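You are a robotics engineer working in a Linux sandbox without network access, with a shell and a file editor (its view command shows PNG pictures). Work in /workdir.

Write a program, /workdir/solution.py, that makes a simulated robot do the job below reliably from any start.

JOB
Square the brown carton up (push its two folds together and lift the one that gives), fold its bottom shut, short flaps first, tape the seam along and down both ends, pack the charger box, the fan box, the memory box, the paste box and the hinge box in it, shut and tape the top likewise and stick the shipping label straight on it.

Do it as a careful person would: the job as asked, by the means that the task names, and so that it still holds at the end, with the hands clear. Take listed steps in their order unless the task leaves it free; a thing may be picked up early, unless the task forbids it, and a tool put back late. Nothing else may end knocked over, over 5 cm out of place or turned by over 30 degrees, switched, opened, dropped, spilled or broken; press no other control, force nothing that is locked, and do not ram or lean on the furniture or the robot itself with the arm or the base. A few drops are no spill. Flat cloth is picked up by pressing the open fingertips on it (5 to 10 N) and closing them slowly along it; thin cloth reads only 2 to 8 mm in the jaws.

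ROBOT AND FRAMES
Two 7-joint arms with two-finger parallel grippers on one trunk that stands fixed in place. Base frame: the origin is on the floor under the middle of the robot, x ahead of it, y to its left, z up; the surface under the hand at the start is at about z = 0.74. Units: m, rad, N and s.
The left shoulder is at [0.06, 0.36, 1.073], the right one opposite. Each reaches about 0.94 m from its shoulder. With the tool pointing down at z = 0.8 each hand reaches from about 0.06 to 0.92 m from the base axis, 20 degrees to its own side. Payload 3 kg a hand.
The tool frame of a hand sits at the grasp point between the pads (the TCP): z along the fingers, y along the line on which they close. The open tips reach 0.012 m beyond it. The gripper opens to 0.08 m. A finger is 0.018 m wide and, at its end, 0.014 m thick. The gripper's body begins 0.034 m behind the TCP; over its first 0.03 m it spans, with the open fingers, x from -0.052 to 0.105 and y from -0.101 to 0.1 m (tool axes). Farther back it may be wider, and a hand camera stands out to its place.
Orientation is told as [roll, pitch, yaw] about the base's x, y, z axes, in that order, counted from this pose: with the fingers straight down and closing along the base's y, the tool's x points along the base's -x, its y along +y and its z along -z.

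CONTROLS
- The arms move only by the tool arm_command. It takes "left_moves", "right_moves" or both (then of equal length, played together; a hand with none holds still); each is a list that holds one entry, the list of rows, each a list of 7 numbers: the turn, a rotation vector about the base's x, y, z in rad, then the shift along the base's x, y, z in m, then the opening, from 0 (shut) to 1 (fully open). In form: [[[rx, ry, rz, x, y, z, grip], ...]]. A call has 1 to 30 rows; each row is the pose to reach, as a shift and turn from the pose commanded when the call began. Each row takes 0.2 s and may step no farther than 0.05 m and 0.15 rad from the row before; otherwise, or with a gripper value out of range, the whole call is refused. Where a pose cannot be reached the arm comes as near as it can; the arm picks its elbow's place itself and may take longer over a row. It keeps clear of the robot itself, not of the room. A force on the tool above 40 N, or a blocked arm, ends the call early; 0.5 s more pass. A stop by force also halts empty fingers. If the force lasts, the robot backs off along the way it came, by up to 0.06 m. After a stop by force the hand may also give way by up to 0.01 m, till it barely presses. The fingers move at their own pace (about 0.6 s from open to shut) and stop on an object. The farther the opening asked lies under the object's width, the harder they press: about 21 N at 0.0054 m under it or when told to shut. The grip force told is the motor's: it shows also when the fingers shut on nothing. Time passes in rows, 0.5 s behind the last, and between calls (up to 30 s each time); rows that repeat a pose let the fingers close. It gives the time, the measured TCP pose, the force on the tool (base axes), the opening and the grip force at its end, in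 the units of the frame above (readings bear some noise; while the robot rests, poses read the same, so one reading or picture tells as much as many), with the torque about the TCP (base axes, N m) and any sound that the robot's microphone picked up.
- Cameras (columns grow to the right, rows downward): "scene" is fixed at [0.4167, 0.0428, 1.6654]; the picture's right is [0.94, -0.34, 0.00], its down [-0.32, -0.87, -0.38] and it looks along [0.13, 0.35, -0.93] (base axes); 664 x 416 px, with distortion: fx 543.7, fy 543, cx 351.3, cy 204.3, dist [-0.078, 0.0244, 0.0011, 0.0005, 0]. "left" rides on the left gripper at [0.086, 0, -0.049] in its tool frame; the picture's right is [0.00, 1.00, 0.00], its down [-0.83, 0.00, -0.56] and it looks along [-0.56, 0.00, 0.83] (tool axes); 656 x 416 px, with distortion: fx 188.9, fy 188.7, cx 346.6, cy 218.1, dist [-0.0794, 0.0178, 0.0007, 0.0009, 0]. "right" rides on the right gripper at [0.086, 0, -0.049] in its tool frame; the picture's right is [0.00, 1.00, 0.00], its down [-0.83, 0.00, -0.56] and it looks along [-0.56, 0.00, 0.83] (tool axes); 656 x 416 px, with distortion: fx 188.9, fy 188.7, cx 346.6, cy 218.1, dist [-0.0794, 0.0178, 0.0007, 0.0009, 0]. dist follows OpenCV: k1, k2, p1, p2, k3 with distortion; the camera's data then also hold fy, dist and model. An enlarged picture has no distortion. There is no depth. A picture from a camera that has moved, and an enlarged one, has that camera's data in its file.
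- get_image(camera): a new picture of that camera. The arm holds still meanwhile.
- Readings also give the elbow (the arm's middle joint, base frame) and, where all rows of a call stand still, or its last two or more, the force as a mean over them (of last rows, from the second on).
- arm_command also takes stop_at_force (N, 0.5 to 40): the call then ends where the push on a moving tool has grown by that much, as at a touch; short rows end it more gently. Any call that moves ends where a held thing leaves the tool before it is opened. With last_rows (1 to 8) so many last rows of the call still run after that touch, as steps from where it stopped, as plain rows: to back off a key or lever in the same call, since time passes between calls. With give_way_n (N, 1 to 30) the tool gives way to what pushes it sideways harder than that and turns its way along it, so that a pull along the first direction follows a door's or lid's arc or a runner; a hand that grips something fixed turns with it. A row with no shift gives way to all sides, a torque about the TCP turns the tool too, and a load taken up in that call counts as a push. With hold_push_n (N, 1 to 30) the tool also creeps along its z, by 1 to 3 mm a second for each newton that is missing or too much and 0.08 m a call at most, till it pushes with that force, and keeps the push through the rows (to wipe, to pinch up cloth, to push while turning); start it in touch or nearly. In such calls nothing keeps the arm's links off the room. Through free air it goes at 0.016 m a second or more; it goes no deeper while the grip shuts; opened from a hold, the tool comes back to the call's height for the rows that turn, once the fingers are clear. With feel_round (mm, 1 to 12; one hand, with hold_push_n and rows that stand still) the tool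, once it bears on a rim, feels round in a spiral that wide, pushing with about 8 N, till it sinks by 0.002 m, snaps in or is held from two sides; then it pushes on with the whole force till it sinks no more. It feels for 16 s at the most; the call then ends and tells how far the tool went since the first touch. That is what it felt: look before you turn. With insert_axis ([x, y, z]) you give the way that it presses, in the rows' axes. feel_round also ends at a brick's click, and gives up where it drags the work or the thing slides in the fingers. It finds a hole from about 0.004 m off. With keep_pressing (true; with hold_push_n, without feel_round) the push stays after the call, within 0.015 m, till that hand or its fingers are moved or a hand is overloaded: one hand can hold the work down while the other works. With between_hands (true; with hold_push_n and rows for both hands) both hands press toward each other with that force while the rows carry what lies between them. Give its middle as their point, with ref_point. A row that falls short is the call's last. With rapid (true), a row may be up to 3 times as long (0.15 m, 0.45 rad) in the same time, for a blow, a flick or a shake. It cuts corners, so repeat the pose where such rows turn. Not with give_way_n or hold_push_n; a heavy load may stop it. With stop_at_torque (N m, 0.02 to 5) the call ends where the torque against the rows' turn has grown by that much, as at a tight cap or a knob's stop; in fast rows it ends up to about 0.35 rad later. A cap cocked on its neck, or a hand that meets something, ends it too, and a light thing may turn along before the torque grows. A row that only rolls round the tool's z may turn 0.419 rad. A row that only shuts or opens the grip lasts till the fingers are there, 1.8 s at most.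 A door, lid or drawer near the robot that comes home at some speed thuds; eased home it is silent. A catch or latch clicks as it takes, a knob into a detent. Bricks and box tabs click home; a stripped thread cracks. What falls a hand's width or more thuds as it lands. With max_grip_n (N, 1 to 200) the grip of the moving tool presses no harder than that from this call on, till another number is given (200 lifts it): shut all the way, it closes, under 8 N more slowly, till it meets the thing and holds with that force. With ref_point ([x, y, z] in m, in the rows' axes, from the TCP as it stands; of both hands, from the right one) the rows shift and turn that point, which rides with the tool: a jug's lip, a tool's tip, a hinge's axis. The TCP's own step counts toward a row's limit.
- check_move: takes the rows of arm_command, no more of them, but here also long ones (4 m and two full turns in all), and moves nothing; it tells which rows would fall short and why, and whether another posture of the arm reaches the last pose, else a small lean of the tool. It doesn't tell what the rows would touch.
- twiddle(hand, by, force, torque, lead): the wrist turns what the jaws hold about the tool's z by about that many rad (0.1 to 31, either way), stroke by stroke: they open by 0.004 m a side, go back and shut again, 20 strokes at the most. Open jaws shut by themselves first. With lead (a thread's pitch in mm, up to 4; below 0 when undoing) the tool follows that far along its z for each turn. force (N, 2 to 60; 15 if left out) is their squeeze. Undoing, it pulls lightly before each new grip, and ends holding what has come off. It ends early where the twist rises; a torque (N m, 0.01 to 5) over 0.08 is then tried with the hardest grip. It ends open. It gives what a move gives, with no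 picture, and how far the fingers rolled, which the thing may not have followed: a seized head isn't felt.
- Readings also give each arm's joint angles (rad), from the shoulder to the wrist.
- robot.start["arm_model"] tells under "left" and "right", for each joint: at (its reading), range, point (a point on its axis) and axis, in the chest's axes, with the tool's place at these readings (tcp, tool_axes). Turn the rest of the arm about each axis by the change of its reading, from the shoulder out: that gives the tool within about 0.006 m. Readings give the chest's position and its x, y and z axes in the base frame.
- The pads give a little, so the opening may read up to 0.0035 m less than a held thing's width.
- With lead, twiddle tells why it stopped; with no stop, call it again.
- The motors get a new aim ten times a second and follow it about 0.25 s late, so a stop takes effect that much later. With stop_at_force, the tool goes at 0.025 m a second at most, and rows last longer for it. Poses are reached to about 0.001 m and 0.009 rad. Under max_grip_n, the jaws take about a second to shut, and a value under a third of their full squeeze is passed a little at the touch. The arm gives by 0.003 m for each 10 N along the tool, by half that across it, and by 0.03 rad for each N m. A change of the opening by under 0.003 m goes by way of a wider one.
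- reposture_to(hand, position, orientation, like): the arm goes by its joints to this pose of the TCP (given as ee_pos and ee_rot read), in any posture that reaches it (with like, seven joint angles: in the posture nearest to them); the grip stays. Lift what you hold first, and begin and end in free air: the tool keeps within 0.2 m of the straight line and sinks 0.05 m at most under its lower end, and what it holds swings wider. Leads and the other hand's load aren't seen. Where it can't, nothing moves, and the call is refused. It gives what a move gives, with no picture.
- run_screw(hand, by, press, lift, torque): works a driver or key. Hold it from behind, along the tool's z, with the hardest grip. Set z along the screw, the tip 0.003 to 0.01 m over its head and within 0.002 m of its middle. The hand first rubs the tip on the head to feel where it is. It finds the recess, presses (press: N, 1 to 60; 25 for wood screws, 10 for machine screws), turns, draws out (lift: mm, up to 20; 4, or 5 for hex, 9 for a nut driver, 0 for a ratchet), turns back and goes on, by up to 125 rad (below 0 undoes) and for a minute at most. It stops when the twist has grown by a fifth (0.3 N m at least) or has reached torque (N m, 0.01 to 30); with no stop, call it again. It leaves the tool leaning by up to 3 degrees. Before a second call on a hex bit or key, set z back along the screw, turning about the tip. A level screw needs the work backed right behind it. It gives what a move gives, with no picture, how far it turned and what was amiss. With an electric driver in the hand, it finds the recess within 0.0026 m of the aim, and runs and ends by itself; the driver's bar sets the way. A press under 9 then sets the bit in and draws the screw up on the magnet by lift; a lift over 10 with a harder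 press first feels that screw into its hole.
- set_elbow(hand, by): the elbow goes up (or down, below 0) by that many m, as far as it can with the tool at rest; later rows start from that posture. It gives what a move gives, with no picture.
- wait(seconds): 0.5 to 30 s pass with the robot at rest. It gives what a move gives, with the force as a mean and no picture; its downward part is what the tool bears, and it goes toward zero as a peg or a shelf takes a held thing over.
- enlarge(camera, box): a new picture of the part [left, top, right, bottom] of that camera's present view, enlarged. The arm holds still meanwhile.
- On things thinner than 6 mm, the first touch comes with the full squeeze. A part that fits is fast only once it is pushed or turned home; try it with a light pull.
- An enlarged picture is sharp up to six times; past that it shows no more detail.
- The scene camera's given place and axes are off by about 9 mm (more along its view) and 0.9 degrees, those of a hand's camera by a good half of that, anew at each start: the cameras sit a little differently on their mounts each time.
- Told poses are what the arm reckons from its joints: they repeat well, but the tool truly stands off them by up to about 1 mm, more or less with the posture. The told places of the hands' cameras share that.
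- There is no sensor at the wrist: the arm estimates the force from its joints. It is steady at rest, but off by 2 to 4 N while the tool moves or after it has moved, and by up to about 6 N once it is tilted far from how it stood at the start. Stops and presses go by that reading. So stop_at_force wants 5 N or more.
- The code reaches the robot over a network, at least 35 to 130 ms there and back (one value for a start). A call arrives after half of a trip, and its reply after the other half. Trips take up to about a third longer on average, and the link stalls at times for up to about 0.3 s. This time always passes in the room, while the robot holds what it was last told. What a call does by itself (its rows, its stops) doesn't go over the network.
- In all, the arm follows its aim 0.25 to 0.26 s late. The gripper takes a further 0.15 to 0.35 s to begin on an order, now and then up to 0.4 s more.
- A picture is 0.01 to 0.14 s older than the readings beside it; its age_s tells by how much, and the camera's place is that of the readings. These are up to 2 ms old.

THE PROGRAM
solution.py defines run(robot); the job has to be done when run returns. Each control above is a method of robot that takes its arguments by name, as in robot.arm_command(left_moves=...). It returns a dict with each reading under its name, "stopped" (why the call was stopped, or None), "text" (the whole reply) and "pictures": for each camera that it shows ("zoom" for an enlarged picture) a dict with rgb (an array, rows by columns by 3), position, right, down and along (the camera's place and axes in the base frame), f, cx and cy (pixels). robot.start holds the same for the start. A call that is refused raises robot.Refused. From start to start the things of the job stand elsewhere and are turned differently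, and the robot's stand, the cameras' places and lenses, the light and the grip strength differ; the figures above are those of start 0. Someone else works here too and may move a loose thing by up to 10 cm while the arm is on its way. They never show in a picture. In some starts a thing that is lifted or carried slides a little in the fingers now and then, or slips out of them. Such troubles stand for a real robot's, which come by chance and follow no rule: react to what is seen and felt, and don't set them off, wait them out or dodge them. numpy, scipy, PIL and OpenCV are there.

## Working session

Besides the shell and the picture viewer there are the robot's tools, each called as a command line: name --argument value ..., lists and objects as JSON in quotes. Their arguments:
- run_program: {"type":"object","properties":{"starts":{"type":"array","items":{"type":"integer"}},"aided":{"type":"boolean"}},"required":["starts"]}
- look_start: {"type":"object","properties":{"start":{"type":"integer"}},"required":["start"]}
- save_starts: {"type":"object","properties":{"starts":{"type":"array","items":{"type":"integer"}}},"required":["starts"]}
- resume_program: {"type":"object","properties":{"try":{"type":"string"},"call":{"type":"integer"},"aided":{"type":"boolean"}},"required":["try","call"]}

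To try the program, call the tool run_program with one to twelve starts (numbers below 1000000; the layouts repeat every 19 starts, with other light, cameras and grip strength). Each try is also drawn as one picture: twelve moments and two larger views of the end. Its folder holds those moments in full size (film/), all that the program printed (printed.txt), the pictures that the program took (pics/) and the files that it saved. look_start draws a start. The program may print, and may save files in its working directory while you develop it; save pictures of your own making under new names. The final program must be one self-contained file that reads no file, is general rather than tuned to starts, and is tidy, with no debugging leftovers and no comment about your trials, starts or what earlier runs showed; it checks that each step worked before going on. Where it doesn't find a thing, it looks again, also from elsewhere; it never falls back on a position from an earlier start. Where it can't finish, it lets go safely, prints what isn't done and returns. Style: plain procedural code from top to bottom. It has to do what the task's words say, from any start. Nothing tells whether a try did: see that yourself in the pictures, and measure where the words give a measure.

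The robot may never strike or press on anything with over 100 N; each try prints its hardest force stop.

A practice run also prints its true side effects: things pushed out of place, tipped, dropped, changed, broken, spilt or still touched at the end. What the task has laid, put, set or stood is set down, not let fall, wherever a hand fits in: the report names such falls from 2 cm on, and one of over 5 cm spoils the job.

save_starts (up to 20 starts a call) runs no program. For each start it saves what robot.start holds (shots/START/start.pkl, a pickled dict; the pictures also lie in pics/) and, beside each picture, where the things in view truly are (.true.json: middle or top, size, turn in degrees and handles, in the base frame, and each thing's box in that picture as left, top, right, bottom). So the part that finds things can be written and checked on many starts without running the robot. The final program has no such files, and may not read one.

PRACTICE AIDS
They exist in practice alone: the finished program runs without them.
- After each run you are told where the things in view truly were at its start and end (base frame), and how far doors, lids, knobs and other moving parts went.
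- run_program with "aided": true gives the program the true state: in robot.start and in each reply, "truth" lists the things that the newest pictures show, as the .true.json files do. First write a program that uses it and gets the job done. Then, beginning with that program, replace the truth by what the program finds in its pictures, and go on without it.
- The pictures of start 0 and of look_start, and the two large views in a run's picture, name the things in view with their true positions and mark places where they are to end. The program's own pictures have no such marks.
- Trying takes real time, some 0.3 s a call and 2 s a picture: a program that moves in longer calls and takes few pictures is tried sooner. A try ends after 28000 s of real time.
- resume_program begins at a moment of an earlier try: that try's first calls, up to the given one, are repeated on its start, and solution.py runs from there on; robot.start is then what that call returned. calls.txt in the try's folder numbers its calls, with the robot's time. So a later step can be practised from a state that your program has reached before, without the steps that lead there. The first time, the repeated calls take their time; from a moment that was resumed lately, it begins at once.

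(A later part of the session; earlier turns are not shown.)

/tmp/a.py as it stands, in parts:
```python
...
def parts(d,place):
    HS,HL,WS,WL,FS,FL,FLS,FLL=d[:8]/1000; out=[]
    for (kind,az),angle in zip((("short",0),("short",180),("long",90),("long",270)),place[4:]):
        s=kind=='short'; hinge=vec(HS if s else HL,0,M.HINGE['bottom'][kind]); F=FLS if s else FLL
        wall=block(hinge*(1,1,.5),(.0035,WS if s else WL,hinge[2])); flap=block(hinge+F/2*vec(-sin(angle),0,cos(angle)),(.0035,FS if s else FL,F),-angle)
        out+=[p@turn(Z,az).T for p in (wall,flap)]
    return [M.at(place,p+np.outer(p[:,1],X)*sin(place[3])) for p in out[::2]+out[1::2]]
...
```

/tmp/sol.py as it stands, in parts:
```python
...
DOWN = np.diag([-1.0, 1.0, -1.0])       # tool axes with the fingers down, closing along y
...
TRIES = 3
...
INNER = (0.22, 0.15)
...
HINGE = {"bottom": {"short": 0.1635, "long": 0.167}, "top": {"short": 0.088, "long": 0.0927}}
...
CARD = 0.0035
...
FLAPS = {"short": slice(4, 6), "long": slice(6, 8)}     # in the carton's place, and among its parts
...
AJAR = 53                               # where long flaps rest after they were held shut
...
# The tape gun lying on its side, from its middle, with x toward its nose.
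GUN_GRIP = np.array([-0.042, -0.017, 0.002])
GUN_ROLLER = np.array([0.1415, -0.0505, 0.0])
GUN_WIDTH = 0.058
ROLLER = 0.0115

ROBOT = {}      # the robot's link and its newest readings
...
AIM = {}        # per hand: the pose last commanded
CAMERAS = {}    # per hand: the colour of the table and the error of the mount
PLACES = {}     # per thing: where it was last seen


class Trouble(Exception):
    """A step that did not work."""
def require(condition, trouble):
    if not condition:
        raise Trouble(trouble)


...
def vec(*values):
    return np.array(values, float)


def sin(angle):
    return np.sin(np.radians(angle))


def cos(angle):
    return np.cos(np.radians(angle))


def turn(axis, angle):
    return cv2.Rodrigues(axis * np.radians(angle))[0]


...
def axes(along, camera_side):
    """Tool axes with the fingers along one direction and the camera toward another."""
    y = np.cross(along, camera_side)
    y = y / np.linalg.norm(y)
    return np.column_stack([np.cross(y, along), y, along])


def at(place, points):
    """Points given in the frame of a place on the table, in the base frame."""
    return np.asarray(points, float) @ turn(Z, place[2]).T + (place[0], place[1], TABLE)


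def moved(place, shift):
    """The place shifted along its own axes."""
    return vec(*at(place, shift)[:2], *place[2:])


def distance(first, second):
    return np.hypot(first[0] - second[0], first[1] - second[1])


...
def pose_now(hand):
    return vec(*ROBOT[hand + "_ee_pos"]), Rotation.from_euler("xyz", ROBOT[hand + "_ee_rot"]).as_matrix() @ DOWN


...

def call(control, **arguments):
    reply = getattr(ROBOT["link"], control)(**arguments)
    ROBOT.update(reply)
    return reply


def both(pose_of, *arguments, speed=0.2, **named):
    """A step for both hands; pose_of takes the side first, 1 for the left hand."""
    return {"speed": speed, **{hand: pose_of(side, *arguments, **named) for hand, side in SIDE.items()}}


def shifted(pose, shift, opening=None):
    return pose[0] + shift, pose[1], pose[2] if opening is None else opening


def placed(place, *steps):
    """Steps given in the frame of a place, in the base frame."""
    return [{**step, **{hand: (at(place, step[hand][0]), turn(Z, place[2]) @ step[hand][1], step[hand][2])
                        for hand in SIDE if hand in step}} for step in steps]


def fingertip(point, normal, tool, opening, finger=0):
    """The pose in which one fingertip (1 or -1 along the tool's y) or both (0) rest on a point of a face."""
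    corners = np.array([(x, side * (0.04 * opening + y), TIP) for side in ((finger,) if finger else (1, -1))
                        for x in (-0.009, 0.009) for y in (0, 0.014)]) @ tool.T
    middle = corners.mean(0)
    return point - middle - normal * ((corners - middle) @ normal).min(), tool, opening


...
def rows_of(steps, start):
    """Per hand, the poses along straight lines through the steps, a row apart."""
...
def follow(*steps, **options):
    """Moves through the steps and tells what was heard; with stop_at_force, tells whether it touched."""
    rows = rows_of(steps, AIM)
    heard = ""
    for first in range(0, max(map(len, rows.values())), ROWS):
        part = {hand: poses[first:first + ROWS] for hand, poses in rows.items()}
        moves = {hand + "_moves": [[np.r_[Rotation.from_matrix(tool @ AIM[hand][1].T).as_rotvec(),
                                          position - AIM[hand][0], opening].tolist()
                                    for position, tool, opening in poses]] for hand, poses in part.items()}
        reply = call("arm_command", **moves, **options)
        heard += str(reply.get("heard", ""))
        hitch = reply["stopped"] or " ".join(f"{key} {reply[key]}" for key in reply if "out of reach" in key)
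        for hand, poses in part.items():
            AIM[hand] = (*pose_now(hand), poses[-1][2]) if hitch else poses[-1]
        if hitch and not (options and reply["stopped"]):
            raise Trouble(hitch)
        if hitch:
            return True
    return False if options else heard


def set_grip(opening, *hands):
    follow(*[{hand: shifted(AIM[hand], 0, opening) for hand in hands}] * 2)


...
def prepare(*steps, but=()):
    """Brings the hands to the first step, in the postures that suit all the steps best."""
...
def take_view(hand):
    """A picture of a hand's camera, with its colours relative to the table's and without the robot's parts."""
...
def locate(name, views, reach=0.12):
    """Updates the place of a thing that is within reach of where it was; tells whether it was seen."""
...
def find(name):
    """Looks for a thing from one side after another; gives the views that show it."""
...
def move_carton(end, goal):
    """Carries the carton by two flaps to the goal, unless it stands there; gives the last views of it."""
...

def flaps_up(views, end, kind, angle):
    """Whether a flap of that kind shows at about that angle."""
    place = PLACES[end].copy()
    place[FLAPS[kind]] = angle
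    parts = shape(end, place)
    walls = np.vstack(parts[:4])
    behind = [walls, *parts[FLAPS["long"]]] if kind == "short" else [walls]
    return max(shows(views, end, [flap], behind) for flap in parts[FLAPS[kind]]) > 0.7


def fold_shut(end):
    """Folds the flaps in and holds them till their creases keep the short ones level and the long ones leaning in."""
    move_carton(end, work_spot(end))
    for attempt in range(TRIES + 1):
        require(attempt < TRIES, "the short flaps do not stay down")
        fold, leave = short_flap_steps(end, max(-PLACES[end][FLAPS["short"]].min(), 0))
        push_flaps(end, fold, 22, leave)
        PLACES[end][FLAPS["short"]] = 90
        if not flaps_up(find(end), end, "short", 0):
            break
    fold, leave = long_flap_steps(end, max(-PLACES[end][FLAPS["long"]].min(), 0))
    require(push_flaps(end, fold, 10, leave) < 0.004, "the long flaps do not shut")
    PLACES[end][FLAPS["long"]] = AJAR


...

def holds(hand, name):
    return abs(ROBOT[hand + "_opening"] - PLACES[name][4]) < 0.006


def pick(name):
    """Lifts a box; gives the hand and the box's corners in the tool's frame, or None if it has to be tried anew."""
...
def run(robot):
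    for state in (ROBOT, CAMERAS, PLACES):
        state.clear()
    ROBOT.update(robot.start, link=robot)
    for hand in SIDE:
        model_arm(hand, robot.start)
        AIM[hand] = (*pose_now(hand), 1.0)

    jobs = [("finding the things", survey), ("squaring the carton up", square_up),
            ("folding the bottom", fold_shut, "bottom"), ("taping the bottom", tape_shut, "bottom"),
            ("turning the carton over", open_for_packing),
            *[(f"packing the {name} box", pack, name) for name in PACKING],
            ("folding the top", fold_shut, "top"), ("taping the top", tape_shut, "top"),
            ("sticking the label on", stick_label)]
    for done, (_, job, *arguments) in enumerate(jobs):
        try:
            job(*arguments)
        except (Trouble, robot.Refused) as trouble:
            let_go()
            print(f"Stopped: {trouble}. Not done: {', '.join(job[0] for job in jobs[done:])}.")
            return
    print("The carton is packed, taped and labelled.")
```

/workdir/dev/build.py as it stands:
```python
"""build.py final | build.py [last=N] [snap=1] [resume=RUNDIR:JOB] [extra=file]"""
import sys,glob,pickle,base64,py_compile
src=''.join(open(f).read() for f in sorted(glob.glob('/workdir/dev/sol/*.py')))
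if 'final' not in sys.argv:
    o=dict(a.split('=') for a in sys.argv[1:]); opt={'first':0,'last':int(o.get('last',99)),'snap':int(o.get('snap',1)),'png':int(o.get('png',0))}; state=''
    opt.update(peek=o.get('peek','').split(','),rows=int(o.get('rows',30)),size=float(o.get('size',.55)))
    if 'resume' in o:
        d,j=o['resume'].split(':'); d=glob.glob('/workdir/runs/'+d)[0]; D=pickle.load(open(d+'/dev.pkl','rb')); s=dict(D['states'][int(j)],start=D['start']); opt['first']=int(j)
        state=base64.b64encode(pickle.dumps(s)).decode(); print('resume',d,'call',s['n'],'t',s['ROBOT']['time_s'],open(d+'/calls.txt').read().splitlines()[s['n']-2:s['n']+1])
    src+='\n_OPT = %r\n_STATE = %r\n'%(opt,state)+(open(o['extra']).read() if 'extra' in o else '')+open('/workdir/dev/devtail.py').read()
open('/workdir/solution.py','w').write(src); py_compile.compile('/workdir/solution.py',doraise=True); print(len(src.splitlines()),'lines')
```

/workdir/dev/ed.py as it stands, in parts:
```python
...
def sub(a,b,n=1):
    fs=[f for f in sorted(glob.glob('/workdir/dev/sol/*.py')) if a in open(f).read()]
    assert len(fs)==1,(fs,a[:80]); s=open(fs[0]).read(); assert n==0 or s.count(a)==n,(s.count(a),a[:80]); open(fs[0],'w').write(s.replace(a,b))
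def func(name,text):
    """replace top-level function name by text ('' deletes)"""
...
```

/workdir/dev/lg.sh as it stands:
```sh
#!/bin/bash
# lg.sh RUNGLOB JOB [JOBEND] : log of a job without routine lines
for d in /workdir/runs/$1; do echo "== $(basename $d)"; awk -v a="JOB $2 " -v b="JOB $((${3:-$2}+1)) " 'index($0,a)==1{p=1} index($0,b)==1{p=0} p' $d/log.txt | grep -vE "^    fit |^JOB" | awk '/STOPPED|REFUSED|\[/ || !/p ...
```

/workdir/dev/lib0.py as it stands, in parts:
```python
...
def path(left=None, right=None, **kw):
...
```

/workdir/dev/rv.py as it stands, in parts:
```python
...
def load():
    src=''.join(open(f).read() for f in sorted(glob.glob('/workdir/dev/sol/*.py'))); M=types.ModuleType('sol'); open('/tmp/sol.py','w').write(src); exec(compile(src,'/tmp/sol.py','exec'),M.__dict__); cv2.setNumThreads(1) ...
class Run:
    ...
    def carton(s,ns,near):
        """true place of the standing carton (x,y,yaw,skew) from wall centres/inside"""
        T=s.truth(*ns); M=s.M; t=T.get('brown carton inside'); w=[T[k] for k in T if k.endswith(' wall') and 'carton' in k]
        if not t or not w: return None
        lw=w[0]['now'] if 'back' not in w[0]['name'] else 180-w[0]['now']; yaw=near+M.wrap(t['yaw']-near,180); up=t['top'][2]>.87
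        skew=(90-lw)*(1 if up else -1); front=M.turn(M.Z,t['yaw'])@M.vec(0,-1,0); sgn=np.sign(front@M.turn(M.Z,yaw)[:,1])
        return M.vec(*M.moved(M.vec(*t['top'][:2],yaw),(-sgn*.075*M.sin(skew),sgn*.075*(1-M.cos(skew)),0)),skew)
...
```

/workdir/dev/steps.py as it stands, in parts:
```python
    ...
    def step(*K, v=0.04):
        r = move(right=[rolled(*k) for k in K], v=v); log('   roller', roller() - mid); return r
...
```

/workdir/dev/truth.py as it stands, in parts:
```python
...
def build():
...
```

resume_program --try "033_start9" --call 92 --aided true

```text
start 9: the program crashed; ended at 241 s after 0 calls; force stops 0; side effects: px carton back bottom is still touched; px carton front bottom is still touched; px gun is still touched; picture: runs/035_start9/film.png
truly, at the start (base frame, m): charger box middle [0.69, 0.435, 0.755], turned -115.0 degrees; brown carton inside top [0.484, 0.294, 0.818], turned -102.0 degrees; fan box middle [0.716, 0.255, 0.751], turned -127.0 degrees; memory box middle [0.684, 0.166, 0.749], turned 9.0 degrees; paste box middle [0.692, 0.085, 0.752], turned -24.0 degrees; hinge box middle [0.741, 0.016, 0.752], turned 1.0 degrees; shipping label middle [0.541, 0.493, 0.815], turned -96.0 degrees; label feeder middle [0.566, 0.491, 0.777], turned -96.0 degrees; brown carton back wall middle [0.492, 0.139, 0.751], turned to 178.0 degrees (shut 90.0, open 0.0); brown carton left bottom flap middle [0.452, 0.337, 0.748], turned to 0.0 degrees (shut 90.0, open 0.0); brown carton back top flap middle [0.574, 0.121, 0.751], turned to 0.0 degrees (shut 90.0, open 0.0); brown carton back bottom flap middle [0.41, 0.156, 0.751], turned to 0.0 degrees (shut 90.0, open 0.0); brown carton left wall middle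 [0.53, 0.32, 0.748], turned to 2.0 degrees (shut 90.0, open 0.0); brown carton front bottom flap middle [0.441, 0.303, 0.742], turned to 0.0 degrees (shut 90.0, open 0.0); red tape gun middle [0.552, -0.111, 0.769], turned 10.0 degrees; brown carton left top flap middle [0.609, 0.303, 0.748], turned to 0.0 degrees (shut 90.0, open 0.0)
truly, at the end (base frame, m): brown carton middle [0.489, 0.197, 0.861], turned -179.0 degrees; charger box middle [0.69, 0.435, 0.755], turned -115.0 degrees; brown carton inside top [0.49, 0.12, 0.901], turned -179.0 degrees; fan box middle [0.716, 0.255, 0.751], turned -127.0 degrees; memory box middle [0.684, 0.166, 0.749], turned 9.0 degrees; paste box middle [0.692, 0.085, 0.752], turned -24.0 degrees; hinge box middle [0.741, 0.016, 0.752], turned 1.0 degrees; shipping label middle [0.541, 0.493, 0.815], turned -96.0 degrees; brown carton right bottom flap middle [0.416, 0.118, 0.902], turned to 92.3 degrees (shut 90.0, open 0.0); red tape gun middle [0.675, 0.139, 1.002], turned 86.0 degrees; brown carton back bottom flap middle [0.49, 0.081, 0.907], turned to 90.3 degrees (shut 90.0, open 0.0); brown carton front bottom flap middle [0.49, 0.159, 0.907], turned to 90.3 degrees (shut 90.0, open 0.0); brown carton back wall middle [0.491, 0.043, 0.861], turned to 90.5 degrees (shut 90.0, open 0.0); brown carton right top flap middle [0.378, 0.118, 0.781], turned to -0.3 degrees (shut 90.0, open 0.0); brown carton left bottom flap middle [0.563, 0.122, 0.903], turned to 90.0 degrees (shut 90.0, open 0.0); brown carton back top flap middle [0.491, 0.044, 0.778], turned to 1.7 degrees (shut 90.0, open 0.0)
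truly, parts that move: brown carton back wall turns from 90 (shut) to 0 (open) degrees: 178 at the start, 45 to 178 on the way, 90.5 at the end; brown carton left bottom flap turns from 90 (shut) to 0 (open) degrees: 0 at the start, 0 to 142.4 on the way, 90 at the end; brown carton back top flap turns from 90 (shut) to 0 (open) degrees: 0 at the start, 0 to 1.8 on the way, 1.7 at the end; brown carton back bottom flap turns from 90 (shut) to 0 (open) degrees: 0 at the start, -0.3 to 90.3 on the way, 90.3 at the end; brown carton left wall turns from 90 (shut) to 0 (open) degrees: 2 at the start, 2 to 135 on the way, 89.5 at the end; brown carton front bottom flap turns from 90 (shut) to 0 (open) degrees: 0 at the start, -0.6 to 90.3 on the way, 90.3 at the end; brown carton left top flap turns from 90 (shut) to 0 (open) degrees: 0 at the start, 0 to 0.3 on the way, 0.3 at the end; brown carton front top flap turns from 90 (shut) to 0 (open) degrees: 0 at the start, 0 to 3 on the way, 0.3 at the end
Traceback (most recent call last):
  File "solution.py", line 1554, in run
    _D['scene'] = _D['start']['scene'] = p.start.get('scene') or {k: np.array(v) for k, v in p.start['pictures']['scene'].items() if k != 'rgb'}
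                                                                                             ~~~~~~~^^^^^^^^^^^^
KeyError: 'pictures'
```

```bash
cd /workdir && python3 - <<'EOF'
s=open('dev/build.py').read()
s=s.replace("        state=base64","        import json,numpy as np\n        s['start'].setdefault('scene',{k:np.array(v) for k,v in json.load(open(d+'/pics/000_scene.json')).items()}) if 'scene' not in s['start'] else 0\n        state=base64")
open('dev/build.py','w').write(s)
EOF
cat runs/033_start9/pics/000_scene.json | tr -d ' \n' | cut -c1-300; python3 dev/build.py last=3 resume='033_start9:3' peek=xp size=.4 extra=dev/x_tape.py
```

```text
{"position":[0.3194,0.2256,1.7296],"right":[-0.1593,-0.9872,0.0],"down":[-0.9555,0.1542,-0.2517],"along":[0.2485,-0.0401,-0.9678],"f":402.2,"cx":351.3,"cy":204.3,"fy":401.7,"dist":[-0.078,0.0244,0.0011,0.0005,0],"model":"radial","age_s":0.094}
resume /workdir/runs/033_start9 call 76 t 210.9 ['75 210.9 s arm_command', '76 211.0 s get_image', '77 212.8 s reposture_to']
1558 lines
```

resume_program --try "033_start9" --call 92 --aided true

```text
start 9: the program ran to its end; ended at 315 s after 68 calls; force stops 0; side effects: none; picture: runs/036_start9/film.png
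truly, at the start (base frame, m): charger box middle [0.69, 0.435, 0.755], turned -115.0 degrees; brown carton inside top [0.484, 0.294, 0.818], turned -102.0 degrees; fan box middle [0.716, 0.255, 0.751], turned -127.0 degrees; memory box middle [0.684, 0.166, 0.749], turned 9.0 degrees; paste box middle [0.692, 0.085, 0.752], turned -24.0 degrees; hinge box middle [0.741, 0.016, 0.752], turned 1.0 degrees; shipping label middle [0.541, 0.493, 0.815], turned -96.0 degrees; label feeder middle [0.566, 0.491, 0.777], turned -96.0 degrees; brown carton back wall middle [0.492, 0.139, 0.751], turned to 178.0 degrees (shut 90.0, open 0.0); brown carton left bottom flap middle [0.452, 0.337, 0.748], turned to 0.0 degrees (shut 90.0, open 0.0); brown carton back top flap middle [0.574, 0.121, 0.751], turned to 0.0 degrees (shut 90.0, open 0.0); brown carton back bottom flap middle [0.41, 0.156, 0.751], turned to 0.0 degrees (shut 90.0, open 0.0); brown carton left wall middle [0.53, 0.32, 0.748], turned to 2.0 degrees (shut 90.0, open 0.0); brown carton front bottom flap middle [0.441, 0.303, 0.742], turned to 0.0 degrees (shut 90.0, open 0.0); red tape gun middle [0.552, -0.111, 0.769], turned 10.0 degrees; brown carton left top flap middle [0.609, 0.303, 0.748], turned to 0.0 degrees (shut 90.0, open 0.0)
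truly, at the end (base frame, m): brown carton middle [0.495, 0.242, 0.861], turned 176.0 degrees; charger box middle [0.69, 0.435, 0.755], turned -115.0 degrees; brown carton inside top [0.49, 0.165, 0.901], turned 176.0 degrees; fan box middle [0.716, 0.255, 0.751], turned -127.0 degrees; memory box middle [0.684, 0.166, 0.749], turned 9.0 degrees; paste box middle [0.692, 0.085, 0.752], turned -24.0 degrees; hinge box middle [0.741, 0.016, 0.752], turned 1.0 degrees; shipping label middle [0.541, 0.493, 0.815], turned -96.0 degrees; brown carton front bottom flap middle [0.493, 0.211, 0.93], turned to 53.3 degrees (shut 90.0, open 0.0); brown carton back bottom flap middle [0.484, 0.119, 0.93], turned to 53.3 degrees (shut 90.0, open 0.0); brown carton right bottom flap middle [0.415, 0.169, 0.902], turned to 92.1 degrees (shut 90.0, open 0.0); brown carton back wall middle [0.483, 0.088, 0.861], turned to 91.1 degrees (shut 90.0, open 0.0); brown carton left bottom flap middle [0.562, 0.161, 0.905], turned to 87.9 degrees (shut 90.0, open 0.0); brown carton right wall middle [0.377, 0.172, 0.861], turned to 88.9 degrees (shut 90.0, open 0.0); brown carton left wall middle [0.6, 0.158, 0.861], turned to 88.9 degrees (shut 90.0, open 0.0); brown carton front top flap middle [0.495, 0.241, 0.778], turned to 1.6 degrees (shut 90.0, open 0.0)
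truly, parts that move: brown carton back wall turns from 90 (shut) to 0 (open) degrees: 178 at the start, 87.6 to 178 on the way, 91.1 at the end; brown carton left bottom flap turns from 90 (shut) to 0 (open) degrees: 0 at the start, 0 to 90.3 on the way, 87.9 at the end; brown carton back top flap turns from 90 (shut) to 0 (open) degrees: 0 at the start, 0 to 0 on the way, 0 at the end; brown carton back bottom flap turns from 90 (shut) to 0 (open) degrees: 0 at the start, 0 to 90.3 on the way, 53.3 at the end; brown carton left wall turns from 90 (shut) to 0 (open) degrees: 2 at the start, 2 to 92.4 on the way, 88.9 at the end; brown carton front bottom flap turns from 90 (shut) to 0 (open) degrees: 0 at the start, 0 to 90.4 on the way, 53.3 at the end; brown carton left top flap turns from 90 (shut) to 0 (open) degrees: 0 at the start, 0 to 0.3 on the way, 0.3 at the end; brown carton right bottom flap turns from 90 (shut) to 0 (open) degrees: 92.3 at the start, 92.1 to 92.3 on the way, 92.1 at the end
```

```bash
cd /workdir; W=200 dev/lg.sh '036*' 3 | sed -e 's/ b[tw]f*=.*//'
```

```text
== 036_start9
#77 t242 wait tape_shut:1 |l e(-87,-73,-133) F(-2,2,16) o42.6 |r e(166,70,-15) F(-2,-1,-4) o22.0
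#78 t243 mv xp:1 |r F(-2,0,-4) o22.0 T(-0.1,-0.2,0.0) g21
       peek inside(490,120,901) -179.0 gun in tool (-40,17,18) h(48,1,-14) bbf=90
       roller (136.2,0.1,-52.5)
#80 t245 mv xp:1 |r e(2,-1,0) F(2,0,-5) o22.0 T(0.1,-0.7,-0.2) g21
       peek inside(490,120,901) -179.0 gun in tool (-39,17,17) h(48,0,-14) bbf=90
       roller (123.7,-0.1,-51.5)
#82 t246 mv xp:1 |r e(2,-1,0) F(3,0,-5) o22.2 T(0.3,-0.8,-0.1) g22
       peek inside(490,120,901) -179.0 gun in tool (-40,18,17) h(48,-1,-14) bbf=90
       roller (121.4,-0.2,-51.1)
#84 t247 mv xp:1 |r e(2,-1,1) F(3,0,-4) o22.4 T(0.2,-0.8,-0.1) g21
       peek inside(490,120,901) -179.0 gun in tool (-40,18,17) h(49,-1,-14) bbf=90
       roller (118.6,-0.1,-49.4)
#86 t248 mv xp:1 |r e(2,-1,0) F(3,0,-4) o22.8 T(0.0,-1.0,-0.1) g21
       peek inside(490,120,901) -179.0 gun in tool (-39,19,17) h(49,-3,-14) bbf=90
       roller (114.4,-0.4,-48.7)
#88 t249 mv xp:1 |r e(2,-1,0) F(3,1,-4) o23.4 T(0.1,-1.0,-0.1) g22
       peek inside(490,120,901) -179.0 gun in tool (-38,21,16) h(48,-4,-13) bbf=90
       roller (110.0,-0.4,-48.4)
#90 t250 mv xp:1 |r e(2,-1,1) F(4,1,-4) o23.8 T(0.1,-0.9,0.0) g21
       peek inside(490,120,901) -179.0 gun in tool (-38,21,16) h(48,-5,-13) bbf=90
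       roller (105.8,-0.2,-46.2)
#92 t251 mv xp:1 |r e(2,-1,1) F(3,0,-4) o23.8 T(-0.1,-0.9,-0.3) g21
       peek inside(490,120,901) -179.0 gun in tool (-38,22,16) h(48,-5,-13) bbf=90
       roller (105.1,-1.3,-34.1)
#94 t252 mv xp:1 |r e(2,-1,0) F(3,0,-5) o24.0 T(-0.1,-0.9,-0.2) g21
       peek inside(490,120,901) -179.0 gun in tool (-38,21,17) h(48,-5,-13) bbf=90
       roller (104.7,-1.0,-23.0)
#96 t254 mv xp:1 |r e(2,-1,0) F(3,-1,-6) o24.0 T(0.1,-0.9,-0.2) g21
       peek inside(490,120,901) -179.0 gun in tool (-38,21,16) h(48,-5,-14) bbf=90
       roller (104.7,-1.0,-9.1)
#98 t255 mv xp:1 |r F(-1,0,-6) o22.0 T(0.0,-0.2,-0.1) g21
       peek inside(490,120,901) -179.0 gun in tool (-42,18,16) h(47,0,-12) bbf=90
       roller (128.7,0.2,-12.3)
#100 t259 mv xp:1 |r F(0,0,-4) o22.0 T(0.1,-0.2,0.0) g22
       peek inside(490,120,901) -179.0 gun in tool (-41,17,16) h(48,-1,-12) bbf=90
       roller (102.0,-0.7,14.3)
#102 t260 mv xp:1 |r e(0,0,2) F(0,0,0) o22.0 T(0.1,-0.2,0.1) g21
       peek inside(490,120,901) -179.0 gun in tool (-42,17,16) h(47,0,-12) bbf=90
       roller (101.6,-0.3,10.1)
#104 t262 mv xp:1 |r e(0,0,2) F(0,1,2) o22.0 T(0.5,-0.1,0.1) g21
       peek inside(490,120,901) -179.0 gun in tool (-42,18,16) h(47,0,-12) bbf=90
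       roller (65.2,1.2,9.8)
#107 t264 mv xp:1 |l e(-1,1,0) F(1,0,0) o43.6
       peek inside(479,148,901) 169.0 gun in tool (-42,17,17) h(47,1,-13) bbf=53
       roller (64.2,0.6,8.7)
#109 t271 mv xp:1 |r e(0,-1,1) F(0,0,2) o22.0 T(0.3,-0.7,0.1) g21
       peek inside(479,148,901) 169.0 gun in tool (-42,17,17) h(46,-1,-14) bbf=53
#111 t274 mv xp:1 |r e(0,0,1) F(-1,-1,1) o22.0 T(0.5,-0.8,-0.1) g21
       peek inside(479,148,901) 169.0 gun in tool (-41,17,17) h(46,-1,-14) bbf=49
       roller (-100.7,-0.1,8.4)
#113 t278 mv xp:1 |l e(0,2,5) F(-1,1,12) o58.8
       peek inside(477,138,901) 169.0 gun in tool (-41,17,17) h(46,-1,-14) bbf=90
       roller (-101.2,-0.4,7.8)
#115 t279 mv xp:1 |r e(0,0,-1) F(-2,-2,-5) o22.0 T(-0.0,0.0,-0.1) g21
       peek inside(477,138,901) 169.0 gun in tool (-41,18,17) h(47,0,-14) bbf=90
       roller (-101.4,-0.6,12.8)
#117 t283 mv xp:1 |r F(-2,0,-4) o22.0 T(-0.1,0.0,0.1) g21
       peek inside(478,139,901) 169.0 gun in tool (-42,17,17) h(46,0,-14) bbf=90
       roller (-128.1,-0.1,-16.1)
#119 t284 mv xp:1 |r e(-2,0,1) F(-6,1,-4) o22.4 T(-0.0,0.6,0.3) g21
       peek inside(479,138,902) 169.0 gun in tool (-42,16,18) h(47,1,-14) bbf=90
       roller (-122.1,2.4,-15.2)
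#121 t286 mv xp:1 |r e(-1,0,0) F(-6,1,-4) o22.6 T(0.1,0.5,0.3) g21
       peek inside(479,138,901) 169.0 gun in tool (-43,16,17) h(47,2,-14) bbf=90
       roller (-121.6,2.4,-42.5)
#123 t287 mv xp:1 |r e(-2,0,0) F(-6,0,-3) o22.6 T(0.0,0.4,0.3) g21
       peek inside(478,139,901) 169.0 gun in tool (-42,15,17) h(46,1,-14) bbf=90
       roller (-121.6,2.2,-70.2)
#125 t289 mv xp:1 |r e(-2,0,0) F(-7,0,-4) o22.6 T(-0.0,0.4,0.1) g20
       peek inside(478,139,901) 169.0 gun in tool (-43,15,17) h(46,3,-14) bbf=90
       roller (-122.0,1.9,-70.9)
#127 t290 mv xp:1 |r e(-5,1,1) F(-12,1,-1) o22.6 T(0.1,0.6,0.4) g21
       peek inside(480,139,901) 169.0 gun in tool (-43,16,18) h(46,2,-14) bbf=90
       roller (-124.9,4.5,-70.1)
#129 t291 mv xp:1 |r e(-5,2,2) F(-13,0,0) o22.8 T(0.3,0.5,0.7) g22
       peek inside(486,139,901) 168.0 gun in tool (-43,15,17) h(46,2,-14) bbf=90
       roller (-124.7,6.5,-69.2)
#131 t293 mv xp:1 |r e(-6,2,3) F(-15,0,3) o22.8 T(0.6,0.4,0.5) g20
       peek inside(491,139,901) 168.0 gun in tool (-42,15,18) h(47,3,-13) bbf=90
       roller (-125.0,7.0,-68.4)
#133 t296 mv xp:1 |l e(-1,1,0) F(1,0,0) o43.6 |r F(-1,0,-5) o22.0 T(-0.1,-0.1,-0.1) g21
       peek inside(490,165,901) 176.0 gun in tool (-43,17,17) h(45,1,-14) bbf=53
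       roller (-148.3,0.1,60.5)
#135 t301 mv put_gun_back:1 |r e(1,0,1) F(2,-2,-4) o22.0
#136 t303 mv put_gun_back:2 |r e(0,0,1) F(2,-2,0) o22.0
#137 t305 mv put_gun_back:3 |r F(2,-1,1) o48.0
#138 t307 mv put_gun_back:4 |r e(0,0,1) F(2,-1,-2) o48.0
    locate True bottom (0.4888,0.1655,-3.8,1.0,84.1,85.9,70.3,56.4) ERR(-1,0) 0.2 bbf=53
    END 3 bbf=53
STOPPED AS ASKED
```

```bash
cd /workdir
cat dev/ed.py dev/dry2.py; cat dev/dry_stubs.py
```

```text
import glob
def sub(a,b,n=1):
    fs=[f for f in sorted(glob.glob('/workdir/dev/sol/*.py')) if a in open(f).read()]
    assert len(fs)==1,(fs,a[:80]); s=open(fs[0]).read(); assert n==0 or s.count(a)==n,(s.count(a),a[:80]); open(fs[0],'w').write(s.replace(a,b))
def func(name,text):
    """replace top-level function name by text ('' deletes)"""
    import re
    for f in sorted(glob.glob('/workdir/dev/sol/*.py')):
        s=open(f).read(); m=re.search(r'^def %s\(.*?(?=\n\n\n|\n\Z)'%name,s,re.S|re.M)
        if m:
            t=text.strip('\n'); open(f,'w').write(s[:m.start()]+t+s[m.end():] if t else s[:m.start()].rstrip('\n')+s[m.end():]); return
    raise KeyError(name)
"""dry run of dev/sol on layouts with stubbed perception: dry2.py 0,1,2 [v] [jobs substring]"""
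import os; os.environ['OMP_NUM_THREADS']='1'; os.environ['OPENBLAS_NUM_THREADS']='1'
import sys,glob,pickle,time,inspect,traceback; sys.path.insert(0,'/workdir/dev')
import numpy as np
from truth import TRUTH
from multiprocessing import Pool
np.set_printoptions(precision=2,suppress=True,linewidth=220)
def source(): return ''.join(open(f).read() for f in sorted(glob.glob('/workdir/dev/sol/*.py')))
def load():
    import types; M=types.ModuleType('sol'); open('/tmp/sol.py','w').write(source()); exec(compile(source(),'/tmp/sol.py','exec'),M.__dict__); M.cv2.setNumThreads(1); return M
LOW=('call','follow','prepare','travel','set_grip','<listcomp>','<lambda>','run')
class Fake:
    class Refused(Exception): pass
    def __init__(s,M,layout,verbose):
        s.M=M; s.start=pickle.load(open('/workdir/shots/%d/start.pkl'%layout,'rb')); s.verbose=verbose; s.t=0; s.n=0; s.W={}; s.out=[]
        s.q={h:np.array([s.start[h+'_joint angles']],float) for h in M.SIDE}; s.cmd={h:(np.array(s.start[h+'_ee_pos']),M.DOWN) for h in M.SIDE}; s.g={h:1. for h in M.SIDE}
    def where(s):
        f=sys._getframe(); st=[]
        while f:
            if f.f_code.co_filename=='/tmp/sol.py' and f.f_code.co_name not in LOW: st.append((f.f_code.co_name,f.f_locals,f.f_lineno))
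            f=f.f_back
        return st
    def reply(s):
        M=s.M; r={'stopped':None,'time_s':s.t,'heard':'rip, snap' if not s.verbose else 'rip'}; st=s.where(); fn=st[0][0] if st else ''
        for h in s.q:
            p,R=s.cmd[h]; o=s.g[h]*.08
            if o==0: o={'move_carton':.003,'take_gun':.022}.get(fn,M.PLACES[st[0][1]['name']][4] if fn in('pick','put_in') else 0)
            r.update({h+'_ee_pos':list(p),h+'_ee_rot':list(M.Rotation.from_matrix(R@M.DOWN).as_euler('xyz')),h+'_joint angles':list(s.q[h][0]),h+'_force':[0,8*M.SIDE[h],0],h+'_opening':o})
        return r
    def check(s,tag=''):
        M=s.M; st=s.where(); key=(st[0][0]+':'+str(st[0][1].get('end',st[0][1].get('name',st[0][1].get('kind',''))))[:3]) if st else '-'
        if s.verbose: key+=':%d'%st[0][2]
        W=s.W.setdefault(key+tag,{})
        def put(k,v,lim):
            if v<lim and v<W.get(k,9): W[k]=v
        B={h:M.arm_balls(h,s.q[h])[0] for h in s.q}
        for h in B:
            a=M.ARMS[h]; m=np.minimum(s.q[h][0]-a['range'][:,0],a['range'][:,1]-s.q[h][0]); put(h[0]+'.q%d'%(m.argmin()+1),m.min(),.08)
            if 'table' not in M.PLACES: continue
            fixed=M.obstacles(*[n for n in M.PLACES if n!='table']); obs={'table':fixed[:1],'wall':fixed[1:2],'equip':fixed[2:]}
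            for n in M.PLACES:
                if n not in('table','label') and not (n=='gun' and s.g['right']==0 and h=='right') and not(st and n==st[0][1].get('name')): obs[n]=M.obstacles(*[k for k in M.PLACES if k!=n])
            for n,b in obs.items():
                for part,sel in (('arm',(a['link']>0)&(a['link']<7)),('hand',a['link']==7)):
                    if part=='hand' and n in M.HINGE and not key.startswith(('pick','put_in','take_gun','look','park','put_gun','take_label')) and not tag: continue
                    if n in('flat',*M.HINGE) and key.startswith(('stand_up','turn_over','move_c','draw_flat','push_f')) and not tag: continue
                    put('%s.%s/%s'%(h[0],part,n),float(M.clearance(B[h][sel],a['radius'][sel],b)),.012 if part=='arm' else .006)
            far,near=a['link']>=5,a['link']==0; put(h[0]+'.self',M.ball_gap(B[h][far],a['radius'][far],B[h][near],a['radius'][near]),.03)
        put('arms',M.ball_gap(B['left'],M.ARMS['left']['radius'],B['right'],M.ARMS['right']['radius']),.03)
    def arm_command(s,left_moves=None,right_moves=None,**kw):
        M=s.M; Rot=M.Rotation; s.n+=1; mv={h:np.array(m[0]) for h,m in (('left',left_moves),('right',right_moves)) if m}; base=dict(s.cmd)
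        for h,m in mv.items():
            d=np.diff(np.vstack([np.zeros(6),m[:,:6]]),axis=0); Rs=Rot.from_rotvec(np.vstack([np.zeros(3),m[:,:3]]))
            assert not(len(m)>30 or np.linalg.norm(d[:,3:],axis=1).max()>.05 or (Rs[1:]*Rs[:-1].inv()).magnitude().max()>.15 or m[:,6].min()<0 or m[:,6].max()>1),'rows'
        N=len(next(iter(mv.values())))
        for i in range(N):
            for h,m in mv.items():
                p=base[h][0]+m[i,3:6]; R=Rot.from_rotvec(m[i,:3]).as_matrix()@base[h][1]; s.g[h]=m[i,6]
                s.q[h],e=M.solve_joints(h,s.q[h],p,R,4); s.cmd[h]=(p,R)
                if e[0]>0.003: W=s.W.setdefault(s.where()[0][0]+' SHORT',{}); W[h]=max(W.get(h,0),e[0])
            if (N-1-i)%3==0: s.check()
            s.t+=.2
        s.t+=.7; return s.reply()
    def reposture_to(s,hand,position,orientation,like):
        M=s.M; s.n+=1; R=M.Rotation.from_euler('xyz',orientation).as_matrix()@M.DOWN; p=np.array(position); q0=s.q[hand]
        q,e=M.solve_joints(hand,np.array([like]),p,R,20)
        for k in np.linspace(0,1,8)[1:]: s.q[hand]=q0+(q-q0)*k; s.check('~')
        if s.verbose: s.out.append('   %s %s q %s'%(s.where()[0][0],hand,q[0]))
        s.cmd[hand]=(p,R); s.t+=1+abs(q-q0).max(); return s.reply()
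    def wait(s,seconds): s.n+=1; s.t+=seconds; return s.reply()
def truth_places(M,layout):
    T=TRUTH[layout]; v=M.vec; P={'table':v(T['gun'][0]+.148,T['gun'][1]+.301,0)}
    P['leaflet']=M.moved(v(*T['leaflet']),(-.0965,0,0)) if 'leaflet' in T else P['table']+(.105,0,0)
    P.update(gun=v(*T['gun']),label=v(*T['label'],.075),feeder=v(*T['label'],.075),flat=v(*T['flat']))
    for n in M.BOXES: P[n]=v(*T[n],*M.BOXES[n])
    return P
def one(layout):
    M=load(); R=Fake(M,layout,'v' in sys.argv[2:]); t=time.time()
    def survey():
        M.PLACES.update(truth_places(M,layout))
        for pose in M.LOOKS[1:]+M.LOOKS[:1]: M.look(*pose)
    M.survey=survey; M.take_view=lambda *a,**k:None; M.locate=lambda *a,**k:True; M.shows=lambda *a,**k:0; M.print=lambda *a:R.out.append(str(a[0])[:150])
    exec(open('/workdir/dev/dry_stubs.py').read(),M.__dict__)
    try: M.run(R)
    except Exception: R.out.append(traceback.format_exc()[-900:])
    o=['  %s: %s'%(k,' '.join('%s %.0f'%(n,v*1000) for n,v in W.items())) for k,W in R.W.items() if W and not any(x in k for x in os.environ.get('HIDE','@').split(','))]
    return '\n'.join(['== %d: %d calls, %.0f s sim, cpu %.0f'%(layout,R.n,R.t,time.time()-t)]+o+[x for x in R.out if 'The carton is packed' not in x])
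if __name__=='__main__':
    L=range(19) if sys.argv[1]=='all' else [int(x) for x in sys.argv[1].split(',')]
    with Pool(2) as P: print('\n'.join(P.map(one,L,1)))
_bp=best_place; _ps=plan_squaring; _pl=plan_label; _pp=plan_pick; _o=[]
def _rel(p): return '(%.3f,%.3f,%d)'%tuple(p-spot(0,0))
def best_place(*a): p=_bp(*a); _o.append(_rel(p)); return p
def plan_squaring(): p=_ps(); _o.append(_rel(p[0])+'%+d%+d'%tuple(p[1].values())); return p
def plan_pick(n,*a): p=_pp(n,*a); _o.append('%s:%s%d,%d,%d'%(n[0],p[0][0],*p[1][:3])); return p
def plan_label(): p=_pl(); print('  '+' '.join(_o[:5])); print('  '+' '.join(_o[5:])+' '+str(p)); return p
```

```bash
cd /workdir && grep -h "shows" runs/03[234]*/log.txt | cut -c1-22 | tr '\n' ' '; cat > dev/sol/55_tape.py <<'EOF'


# ---------------------------------------------------------------- taping

# The tool's axes in the gun's frame: the handle's end lies against the hand, so the gun cannot droop.
GUN_HOLD = turn(Y, -19) @ DOWN


def gun_grip(place, height, opening, speed=0.2):
    """The right hand that high over its grip on the gun that lies at a place."""
    return placed(place, {"right": (GUN_GRIP + (GUN_WIDTH / 2 + height) * Z, GUN_HOLD, opening), "speed": speed})[0]


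def take_gun():
    place = PLACES["gun"]
    follow(gun_grip(place, 0.1, 0.6))
    require(locate("gun", [take_view("right")]) and distance(place, PLACES["gun"]) < 0.008, "the gun has moved")
    PLACES["gun"] = place
    follow(gun_grip(place, 0.035, 0.6))
    follow(gun_grip(place, 0, 0.6, 0.025), stop_at_force=12)
    set_grip(0, "right")
    require(holds("right", GUN_HANDLE), "the jaws miss the gun's handle")
    HOMES.setdefault("gun", place)
    follow(gun_grip(place, 0.02, 0, 0.04), gun_grip(place, 0.3, 0))


def put_gun_back(carton):
    """Takes both hands off the carton and lays the gun where it was first taken from."""
    along = turn(Z, carton[2])[:, 0]
    clear = shifted(AIM["right"], 0.02 * along * np.sign((AIM["right"][0] - at(carton, 0 * X)) @ along))
    follow({"right": clear, "speed": 0.04}, {"right": shifted(clear, 0.13 * Z), "speed": 0.12},
           {"left": shifted(AIM["left"], 0.08 * Z)}, {"left": shifted(AIM["left"], vec(0, 0.12, 0.15))})
    if holds("right", GUN_HANDLE):
        follow(gun_grip(HOMES["gun"], 0.3, 0), gun_grip(HOMES["gun"], 0.025, 0))
        PLACES["gun"] = place = HOMES.pop("gun")
        follow(gun_grip(place, -0.001, 0, 0.012), stop_at_force=8)
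        set_grip(0.6, "right")
        follow(gun_grip(place, 0.25, 0.6))


def tape_steps(end, slide=0):
    """Steps that hold the flaps shut, roll up the far wall, along the seam and down the near wall, and cut.

    The roller passes the edges without pressing, lest it catch. Slide is how far the gun sits forward in the jaws.
    """
    top, wall = HINGE[end]["long"] + CARD / 2, INNER[0] / 2 + CARD
    far, near, backward = vec(wall, 0, top), vec(-wall, 0, top), turn(Z, 180) @ DOWN

    def rolling(point, normal, lean, force, speed=0.04):
        gun = axes(-Y, vec(cos(lean), 0, -sin(lean)))
        arm = gun @ (GUN_GRIP - GUN_ROLLER - slide * X)
        lever = np.cross(Y, arm)
        give = force * (0.0004 * normal + 0.03 * lever * (lever @ normal))
        return {"right": (point + ROLLER * normal - give + arm, gun @ GUN_HOLD, 0), "speed": speed, "give": give}

    def holding(x, lean, opening):
        return [{"left": fingertip(vec(x, 0, top + height), Z, turn(Y, -lean) @ backward, opening), "speed": speed}
                for height, speed in ((0.06, 0.2), (0.012, 0.08), (-0.005, 0.012))]

    def aside(x, y, height):
        return {"left": (vec(x, y, top + height), turn(Y, 130 * y - 5) @ backward, 0.55)}

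    approach = [aside(-0.04, 0.06, 0.14), *holding(-0.085, 20, 0.55),
                rolling(far + (0.035, 0, 0.06), X, 90, 0, 0.2), rolling(far + (0.015, 0, -0.055), X, 90, 0, 0.2)]
    up = [rolling(far - 0.055 * Z, X, 90, 4.5), rolling(far - 0.055 * Z, X, 90, 7, 0.01), rolling(far - 0.008 * Z, X, 90, 7),
          rolling(far + (0.008, 0, 0.007), Z, 90, 0), rolling(far + (-0.012, 0, 0.007), Z, 88, 0)]
    along = [rolling(far - 0.012 * X, Z, 88, 9), rolling(far - 0.05 * X, Z, 88, 11),
             {"left": shifted(approach[3]["left"], vec(-0.005, 0.02, 0.025))}, aside(-0.06, 0.12, 0.07), aside(0, 0.2, 0.09),
             *[rolling(far - (0.05 + 0.167 * k) * X, Z, 88 - 52 * k, 11 - 2 * k, 0.05) for k in np.arange(1, 7) / 6],
             aside(0.06, 0.2, 0.09), *holding(0.07, -10, 0.75),
             rolling(near + (-0.005, 0, 0.004), -X, 32, 0), rolling(near + (-0.005, 0, -0.016), -X, 28, 0)]
    down = [rolling(near - 0.016 * Z, -X, 28, 5), rolling(near - 0.016 * Z, -X, 28, 8.5, 0.01),
            rolling(near - 0.073 * Z, -X, 28, 8.5)]
    cuts = [rolling(near - 0.073 * Z, -X, lean, 6) for lean in (35, 42, 48, 53, 58)]
    return approach, up, along, down, cuts


def feel(place, step, normal):
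    """Presses the roller on a face; tells how far out along its normal the face lies from where it was expected."""
    offset = 0
    for _ in range(TRIES):
        follow(*placed(place, {"right": shifted(step["right"], offset * normal), "speed": 0.015}))
        position, tool = pose_now("right")
        lag = position - AIM["right"][0] + (tool - AIM["right"][1]) @ GUN_HOLD.T @ (GUN_ROLLER - GUN_GRIP)
        error = (lag @ turn(Z, place[2]) - step["give"]) @ normal
        offset += error
        if error > -0.002:
            return offset
    raise Trouble("the roller does not meet the carton")


def run_tape(end):
    """Lays one strip; tells whether it was heard to run on the near wall too."""
    place = PLACES[end]
    approach, up, along, _, _ = tape_steps(end)
    follow(*placed(place, *approach))
    heard("rip")
    place = moved(place, feel(place, up[0], X) * X)
    follow(*placed(place, *up[1:]))
    require(heard("rip"), "the tape does not take on the far wall")

    _, _, along, down, cuts = tape_steps(end, feel(place, along[0], Z))
    follow(*placed(place, *along[:2]))
    require(heard("rip") and ROBOT["right_opening"] < GUN_HANDLE + 0.0015, "the tape does not run along the seam")
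    follow(*placed(place, *along[2:]))
    heard("rip")

    place = moved(place, -feel(place, down[0], -X) * X)
    follow(*placed(place, *down[1:], *cuts[:2]))
    stuck = heard("rip")
    for cut in placed(place, *cuts[2:]):
        follow(cut)
        if heard("snap"):
            break
    return stuck


def tape_shut(end):
    if not locate("gun", move_carton(end, PLACES[end][:3])):
        find("gun")
    place, gun = PLACES[end], PLACES["gun"]
    steps = placed(place, *sum(tape_steps(end), []))
    prepare({**gun_grip(gun, 0.25, 0.6), **steps[0]}, gun_grip(gun, 0, 0), gun_grip(gun, 0.3, 0), *steps,
            gun_grip(gun, 0.3, 0), gun_grip(gun, 0, 0), but=["gun"])
    take_gun()
    try:
        require(run_tape(end), "the tape does not take on the near wall")
    finally:
        put_gun_back(place)
    PLACES[end] = vec(*place[:4], 90, 90, 90, 90)
    require(flaps_show(find(end), end, "long", AJAR) < 0.4, "the tape does not hold the flaps")
EOF
python3 - <<'EOF'
import sys; sys.path.insert(0,'dev')
from ed import *
sub('GUN_GRIP = np.array([-0.042, -0.017, 0.002])','GUN_GRIP = np.array([-0.04, -0.017, 0.003])')
sub('GUN_WIDTH = 0.058\n','GUN_WIDTH = 0.058\nGUN_HANDLE = 0.022\n')
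sub('PLACES = {}     # per thing: where it was last seen\n','PLACES = {}     # per thing: where it was last seen\nHOMES = {}      # per thing: where it belongs while it is worked with\n')
func('call','''
def call(control, **arguments):
    reply = getattr(ROBOT["link"], control)(**arguments)
    ROBOT.update(reply, sounds=ROBOT["sounds"] + str(reply.get("heard", "")))
    return reply


def heard(sound):
    """How often a sound was heard since this was last asked."""
    count, ROBOT["sounds"] = ROBOT["sounds"].count(sound), ""
    return count


def holds(hand, width):
    return AIM[hand][2] == 0 and abs(ROBOT[hand + "_opening"] - width) < 0.005
''')
sub('''"""Moves through the steps and tells what was heard; with stop_at_force, tells whether it touched."""
    rows = rows_of(steps, AIM)
    heard = ""
''','''"""Moves through the steps; with stop_at_force, tells whether it touched."""
    rows = rows_of(steps, AIM)
''')
sub('''        heard += str(reply.get("heard", ""))\n''','')
sub('return False if options else heard','return False')
sub('''def holds(hand, name):
    return abs(ROBOT[hand + "_opening"] - PLACES[name][4]) < 0.006


''','')
sub('holds(hand, name)','holds(hand, PLACES[name][4])',2)
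sub('''def flaps_up(views, end, kind, angle):
    """Whether a flap of that kind shows at about that angle."""''','''def flaps_show(views, end, kind, angle):
    """How much of a flap of that kind shows at that angle, from 0 to 1."""''')
sub('for flap in parts[FLAPS[kind]]) > 0.7','for flap in parts[FLAPS[kind]])')
sub('if not flaps_up(find(end), end, "short", 0):','if flaps_show(find(end), end, "short", 0) < 0.7:')
sub('if not locate("gun", move_carton(end, PLACES[end][:3])):','if not locate("gun", find(end)):')
sub('ROBOT.update(robot.start, link=robot)','ROBOT.update(robot.start, link=robot, sounds="")')
sub('for state in (ROBOT, CAMERAS, PLACES):','for state in (ROBOT, CAMERAS, PLACES, HOMES):')
s=open('dev/dry2.py').read()
s=s.replace("{'move_carton':.003,'take_gun':.022}","{'move_carton':.003,'take_gun':.022,'run_tape':.022,'feel':.022,'put_gun_back':.022}")
open('dev/dry2.py','w').write(s)
s=open('dev/dry_stubs.py').read()
s+='''def feel(place,step,normal): follow(*placed(place,step)); return 0
import os as _os
if _os.environ.get('STOP'):
    def _stop(*a): print('  '+' '.join(_o)); raise SystemError
    globals()[_os.environ['STOP']]=_stop
'''
open('dev/dry_stubs.py','w').write(s)
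s=open('dev/dry2.py').read()
s=s.replace("    except Exception: R.out","    except SystemError: pass\n    except Exception: R.out")
open('dev/dry2.py','w').write(s)
EOF
time STOP=open_for_packing HIDE=look,~,stand_up,draw_flat,push_f,move_c python3 dev/dry2.py 0,5,3,9,12,2
```

```text
    shows bottom 0.10      shows bottom 0.00      shows bottom 0.10      shows bottom 0.00      shows bottom 0.09      shows bottom 0.00      shows bottom 0.04      shows bottom 0.00      shows bottom 0.16      shows bottom 0.00      shows bottom 0.12      shows bottom 0.00      shows bottom 0.10      shows bottom 0.00      shows bottom 0.09      shows bottom 0.01      shows bottom 0.66      shows bottom 0.74      shows bottom 0.49      shows bottom 0.70      shows bottom 0.16      shows bottom 0.00      shows bottom 0.12      shows bottom 0.00      shows bottom 0.10      shows bottom 0.00      shows bottom 0.09      shows bottom 0.00  == 0: 86 calls, 253 s sim, cpu 19
  take_gun:: r.hand/gun -7
  put_gun_back:: l.hand/bottom -2 r.hand/gun -8
  (0.050,-0.060,-12)-1+1 (0.115,-0.035,15)
== 5: 86 calls, 251 s sim, cpu 19
  take_gun:: r.q7 0 r.hand/gun -7
  take_gun SHORT: right 19
  run_tape:bot: l.q4 73 r.q5 39
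  put_gun_back:: l.hand/bottom -2 r.hand/gun -8
  (0.110,-0.040,0)-1+1 (0.170,-0.035,15)
== 3: 86 calls, 250 s sim, cpu 19
  take_gun:: r.hand/gun -7
  run_tape:bot: r.q5 3
  put_gun_back:: l.hand/bottom -2 r.hand/gun -8
  (0.050,-0.040,0)+1+1 (0.140,-0.075,0)
== 9: 86 calls, 247 s sim, cpu 19
  take_gun:: r.hand/gun -7
  put_gun_back:: l.hand/bottom -2 r.hand/gun -8
  (0.080,0.000,0)+1+1 (0.115,-0.035,15)
== 12: 86 calls, 253 s sim, cpu 18
  take_gun:: r.hand/gun -7
  run_tape:bot: l.q4 61 r.q5 27
  put_gun_back:: l.hand/bottom -2 r.hand/gun -8
  (0.080,-0.080,-12)-1+1 (0.115,-0.035,15)
== 2: 86 calls, 248 s sim, cpu 19
  take_gun:: r.hand/gun -7
  run_tape:bot: r.q4 67
  put_gun_back:: l.hand/bottom -2 r.hand/gun -8
  (0.050,-0.040,0)+1+1 (0.115,-0.035,15)
real	0m57.211s
user	1m50.588s
sys	0m2.026s
```

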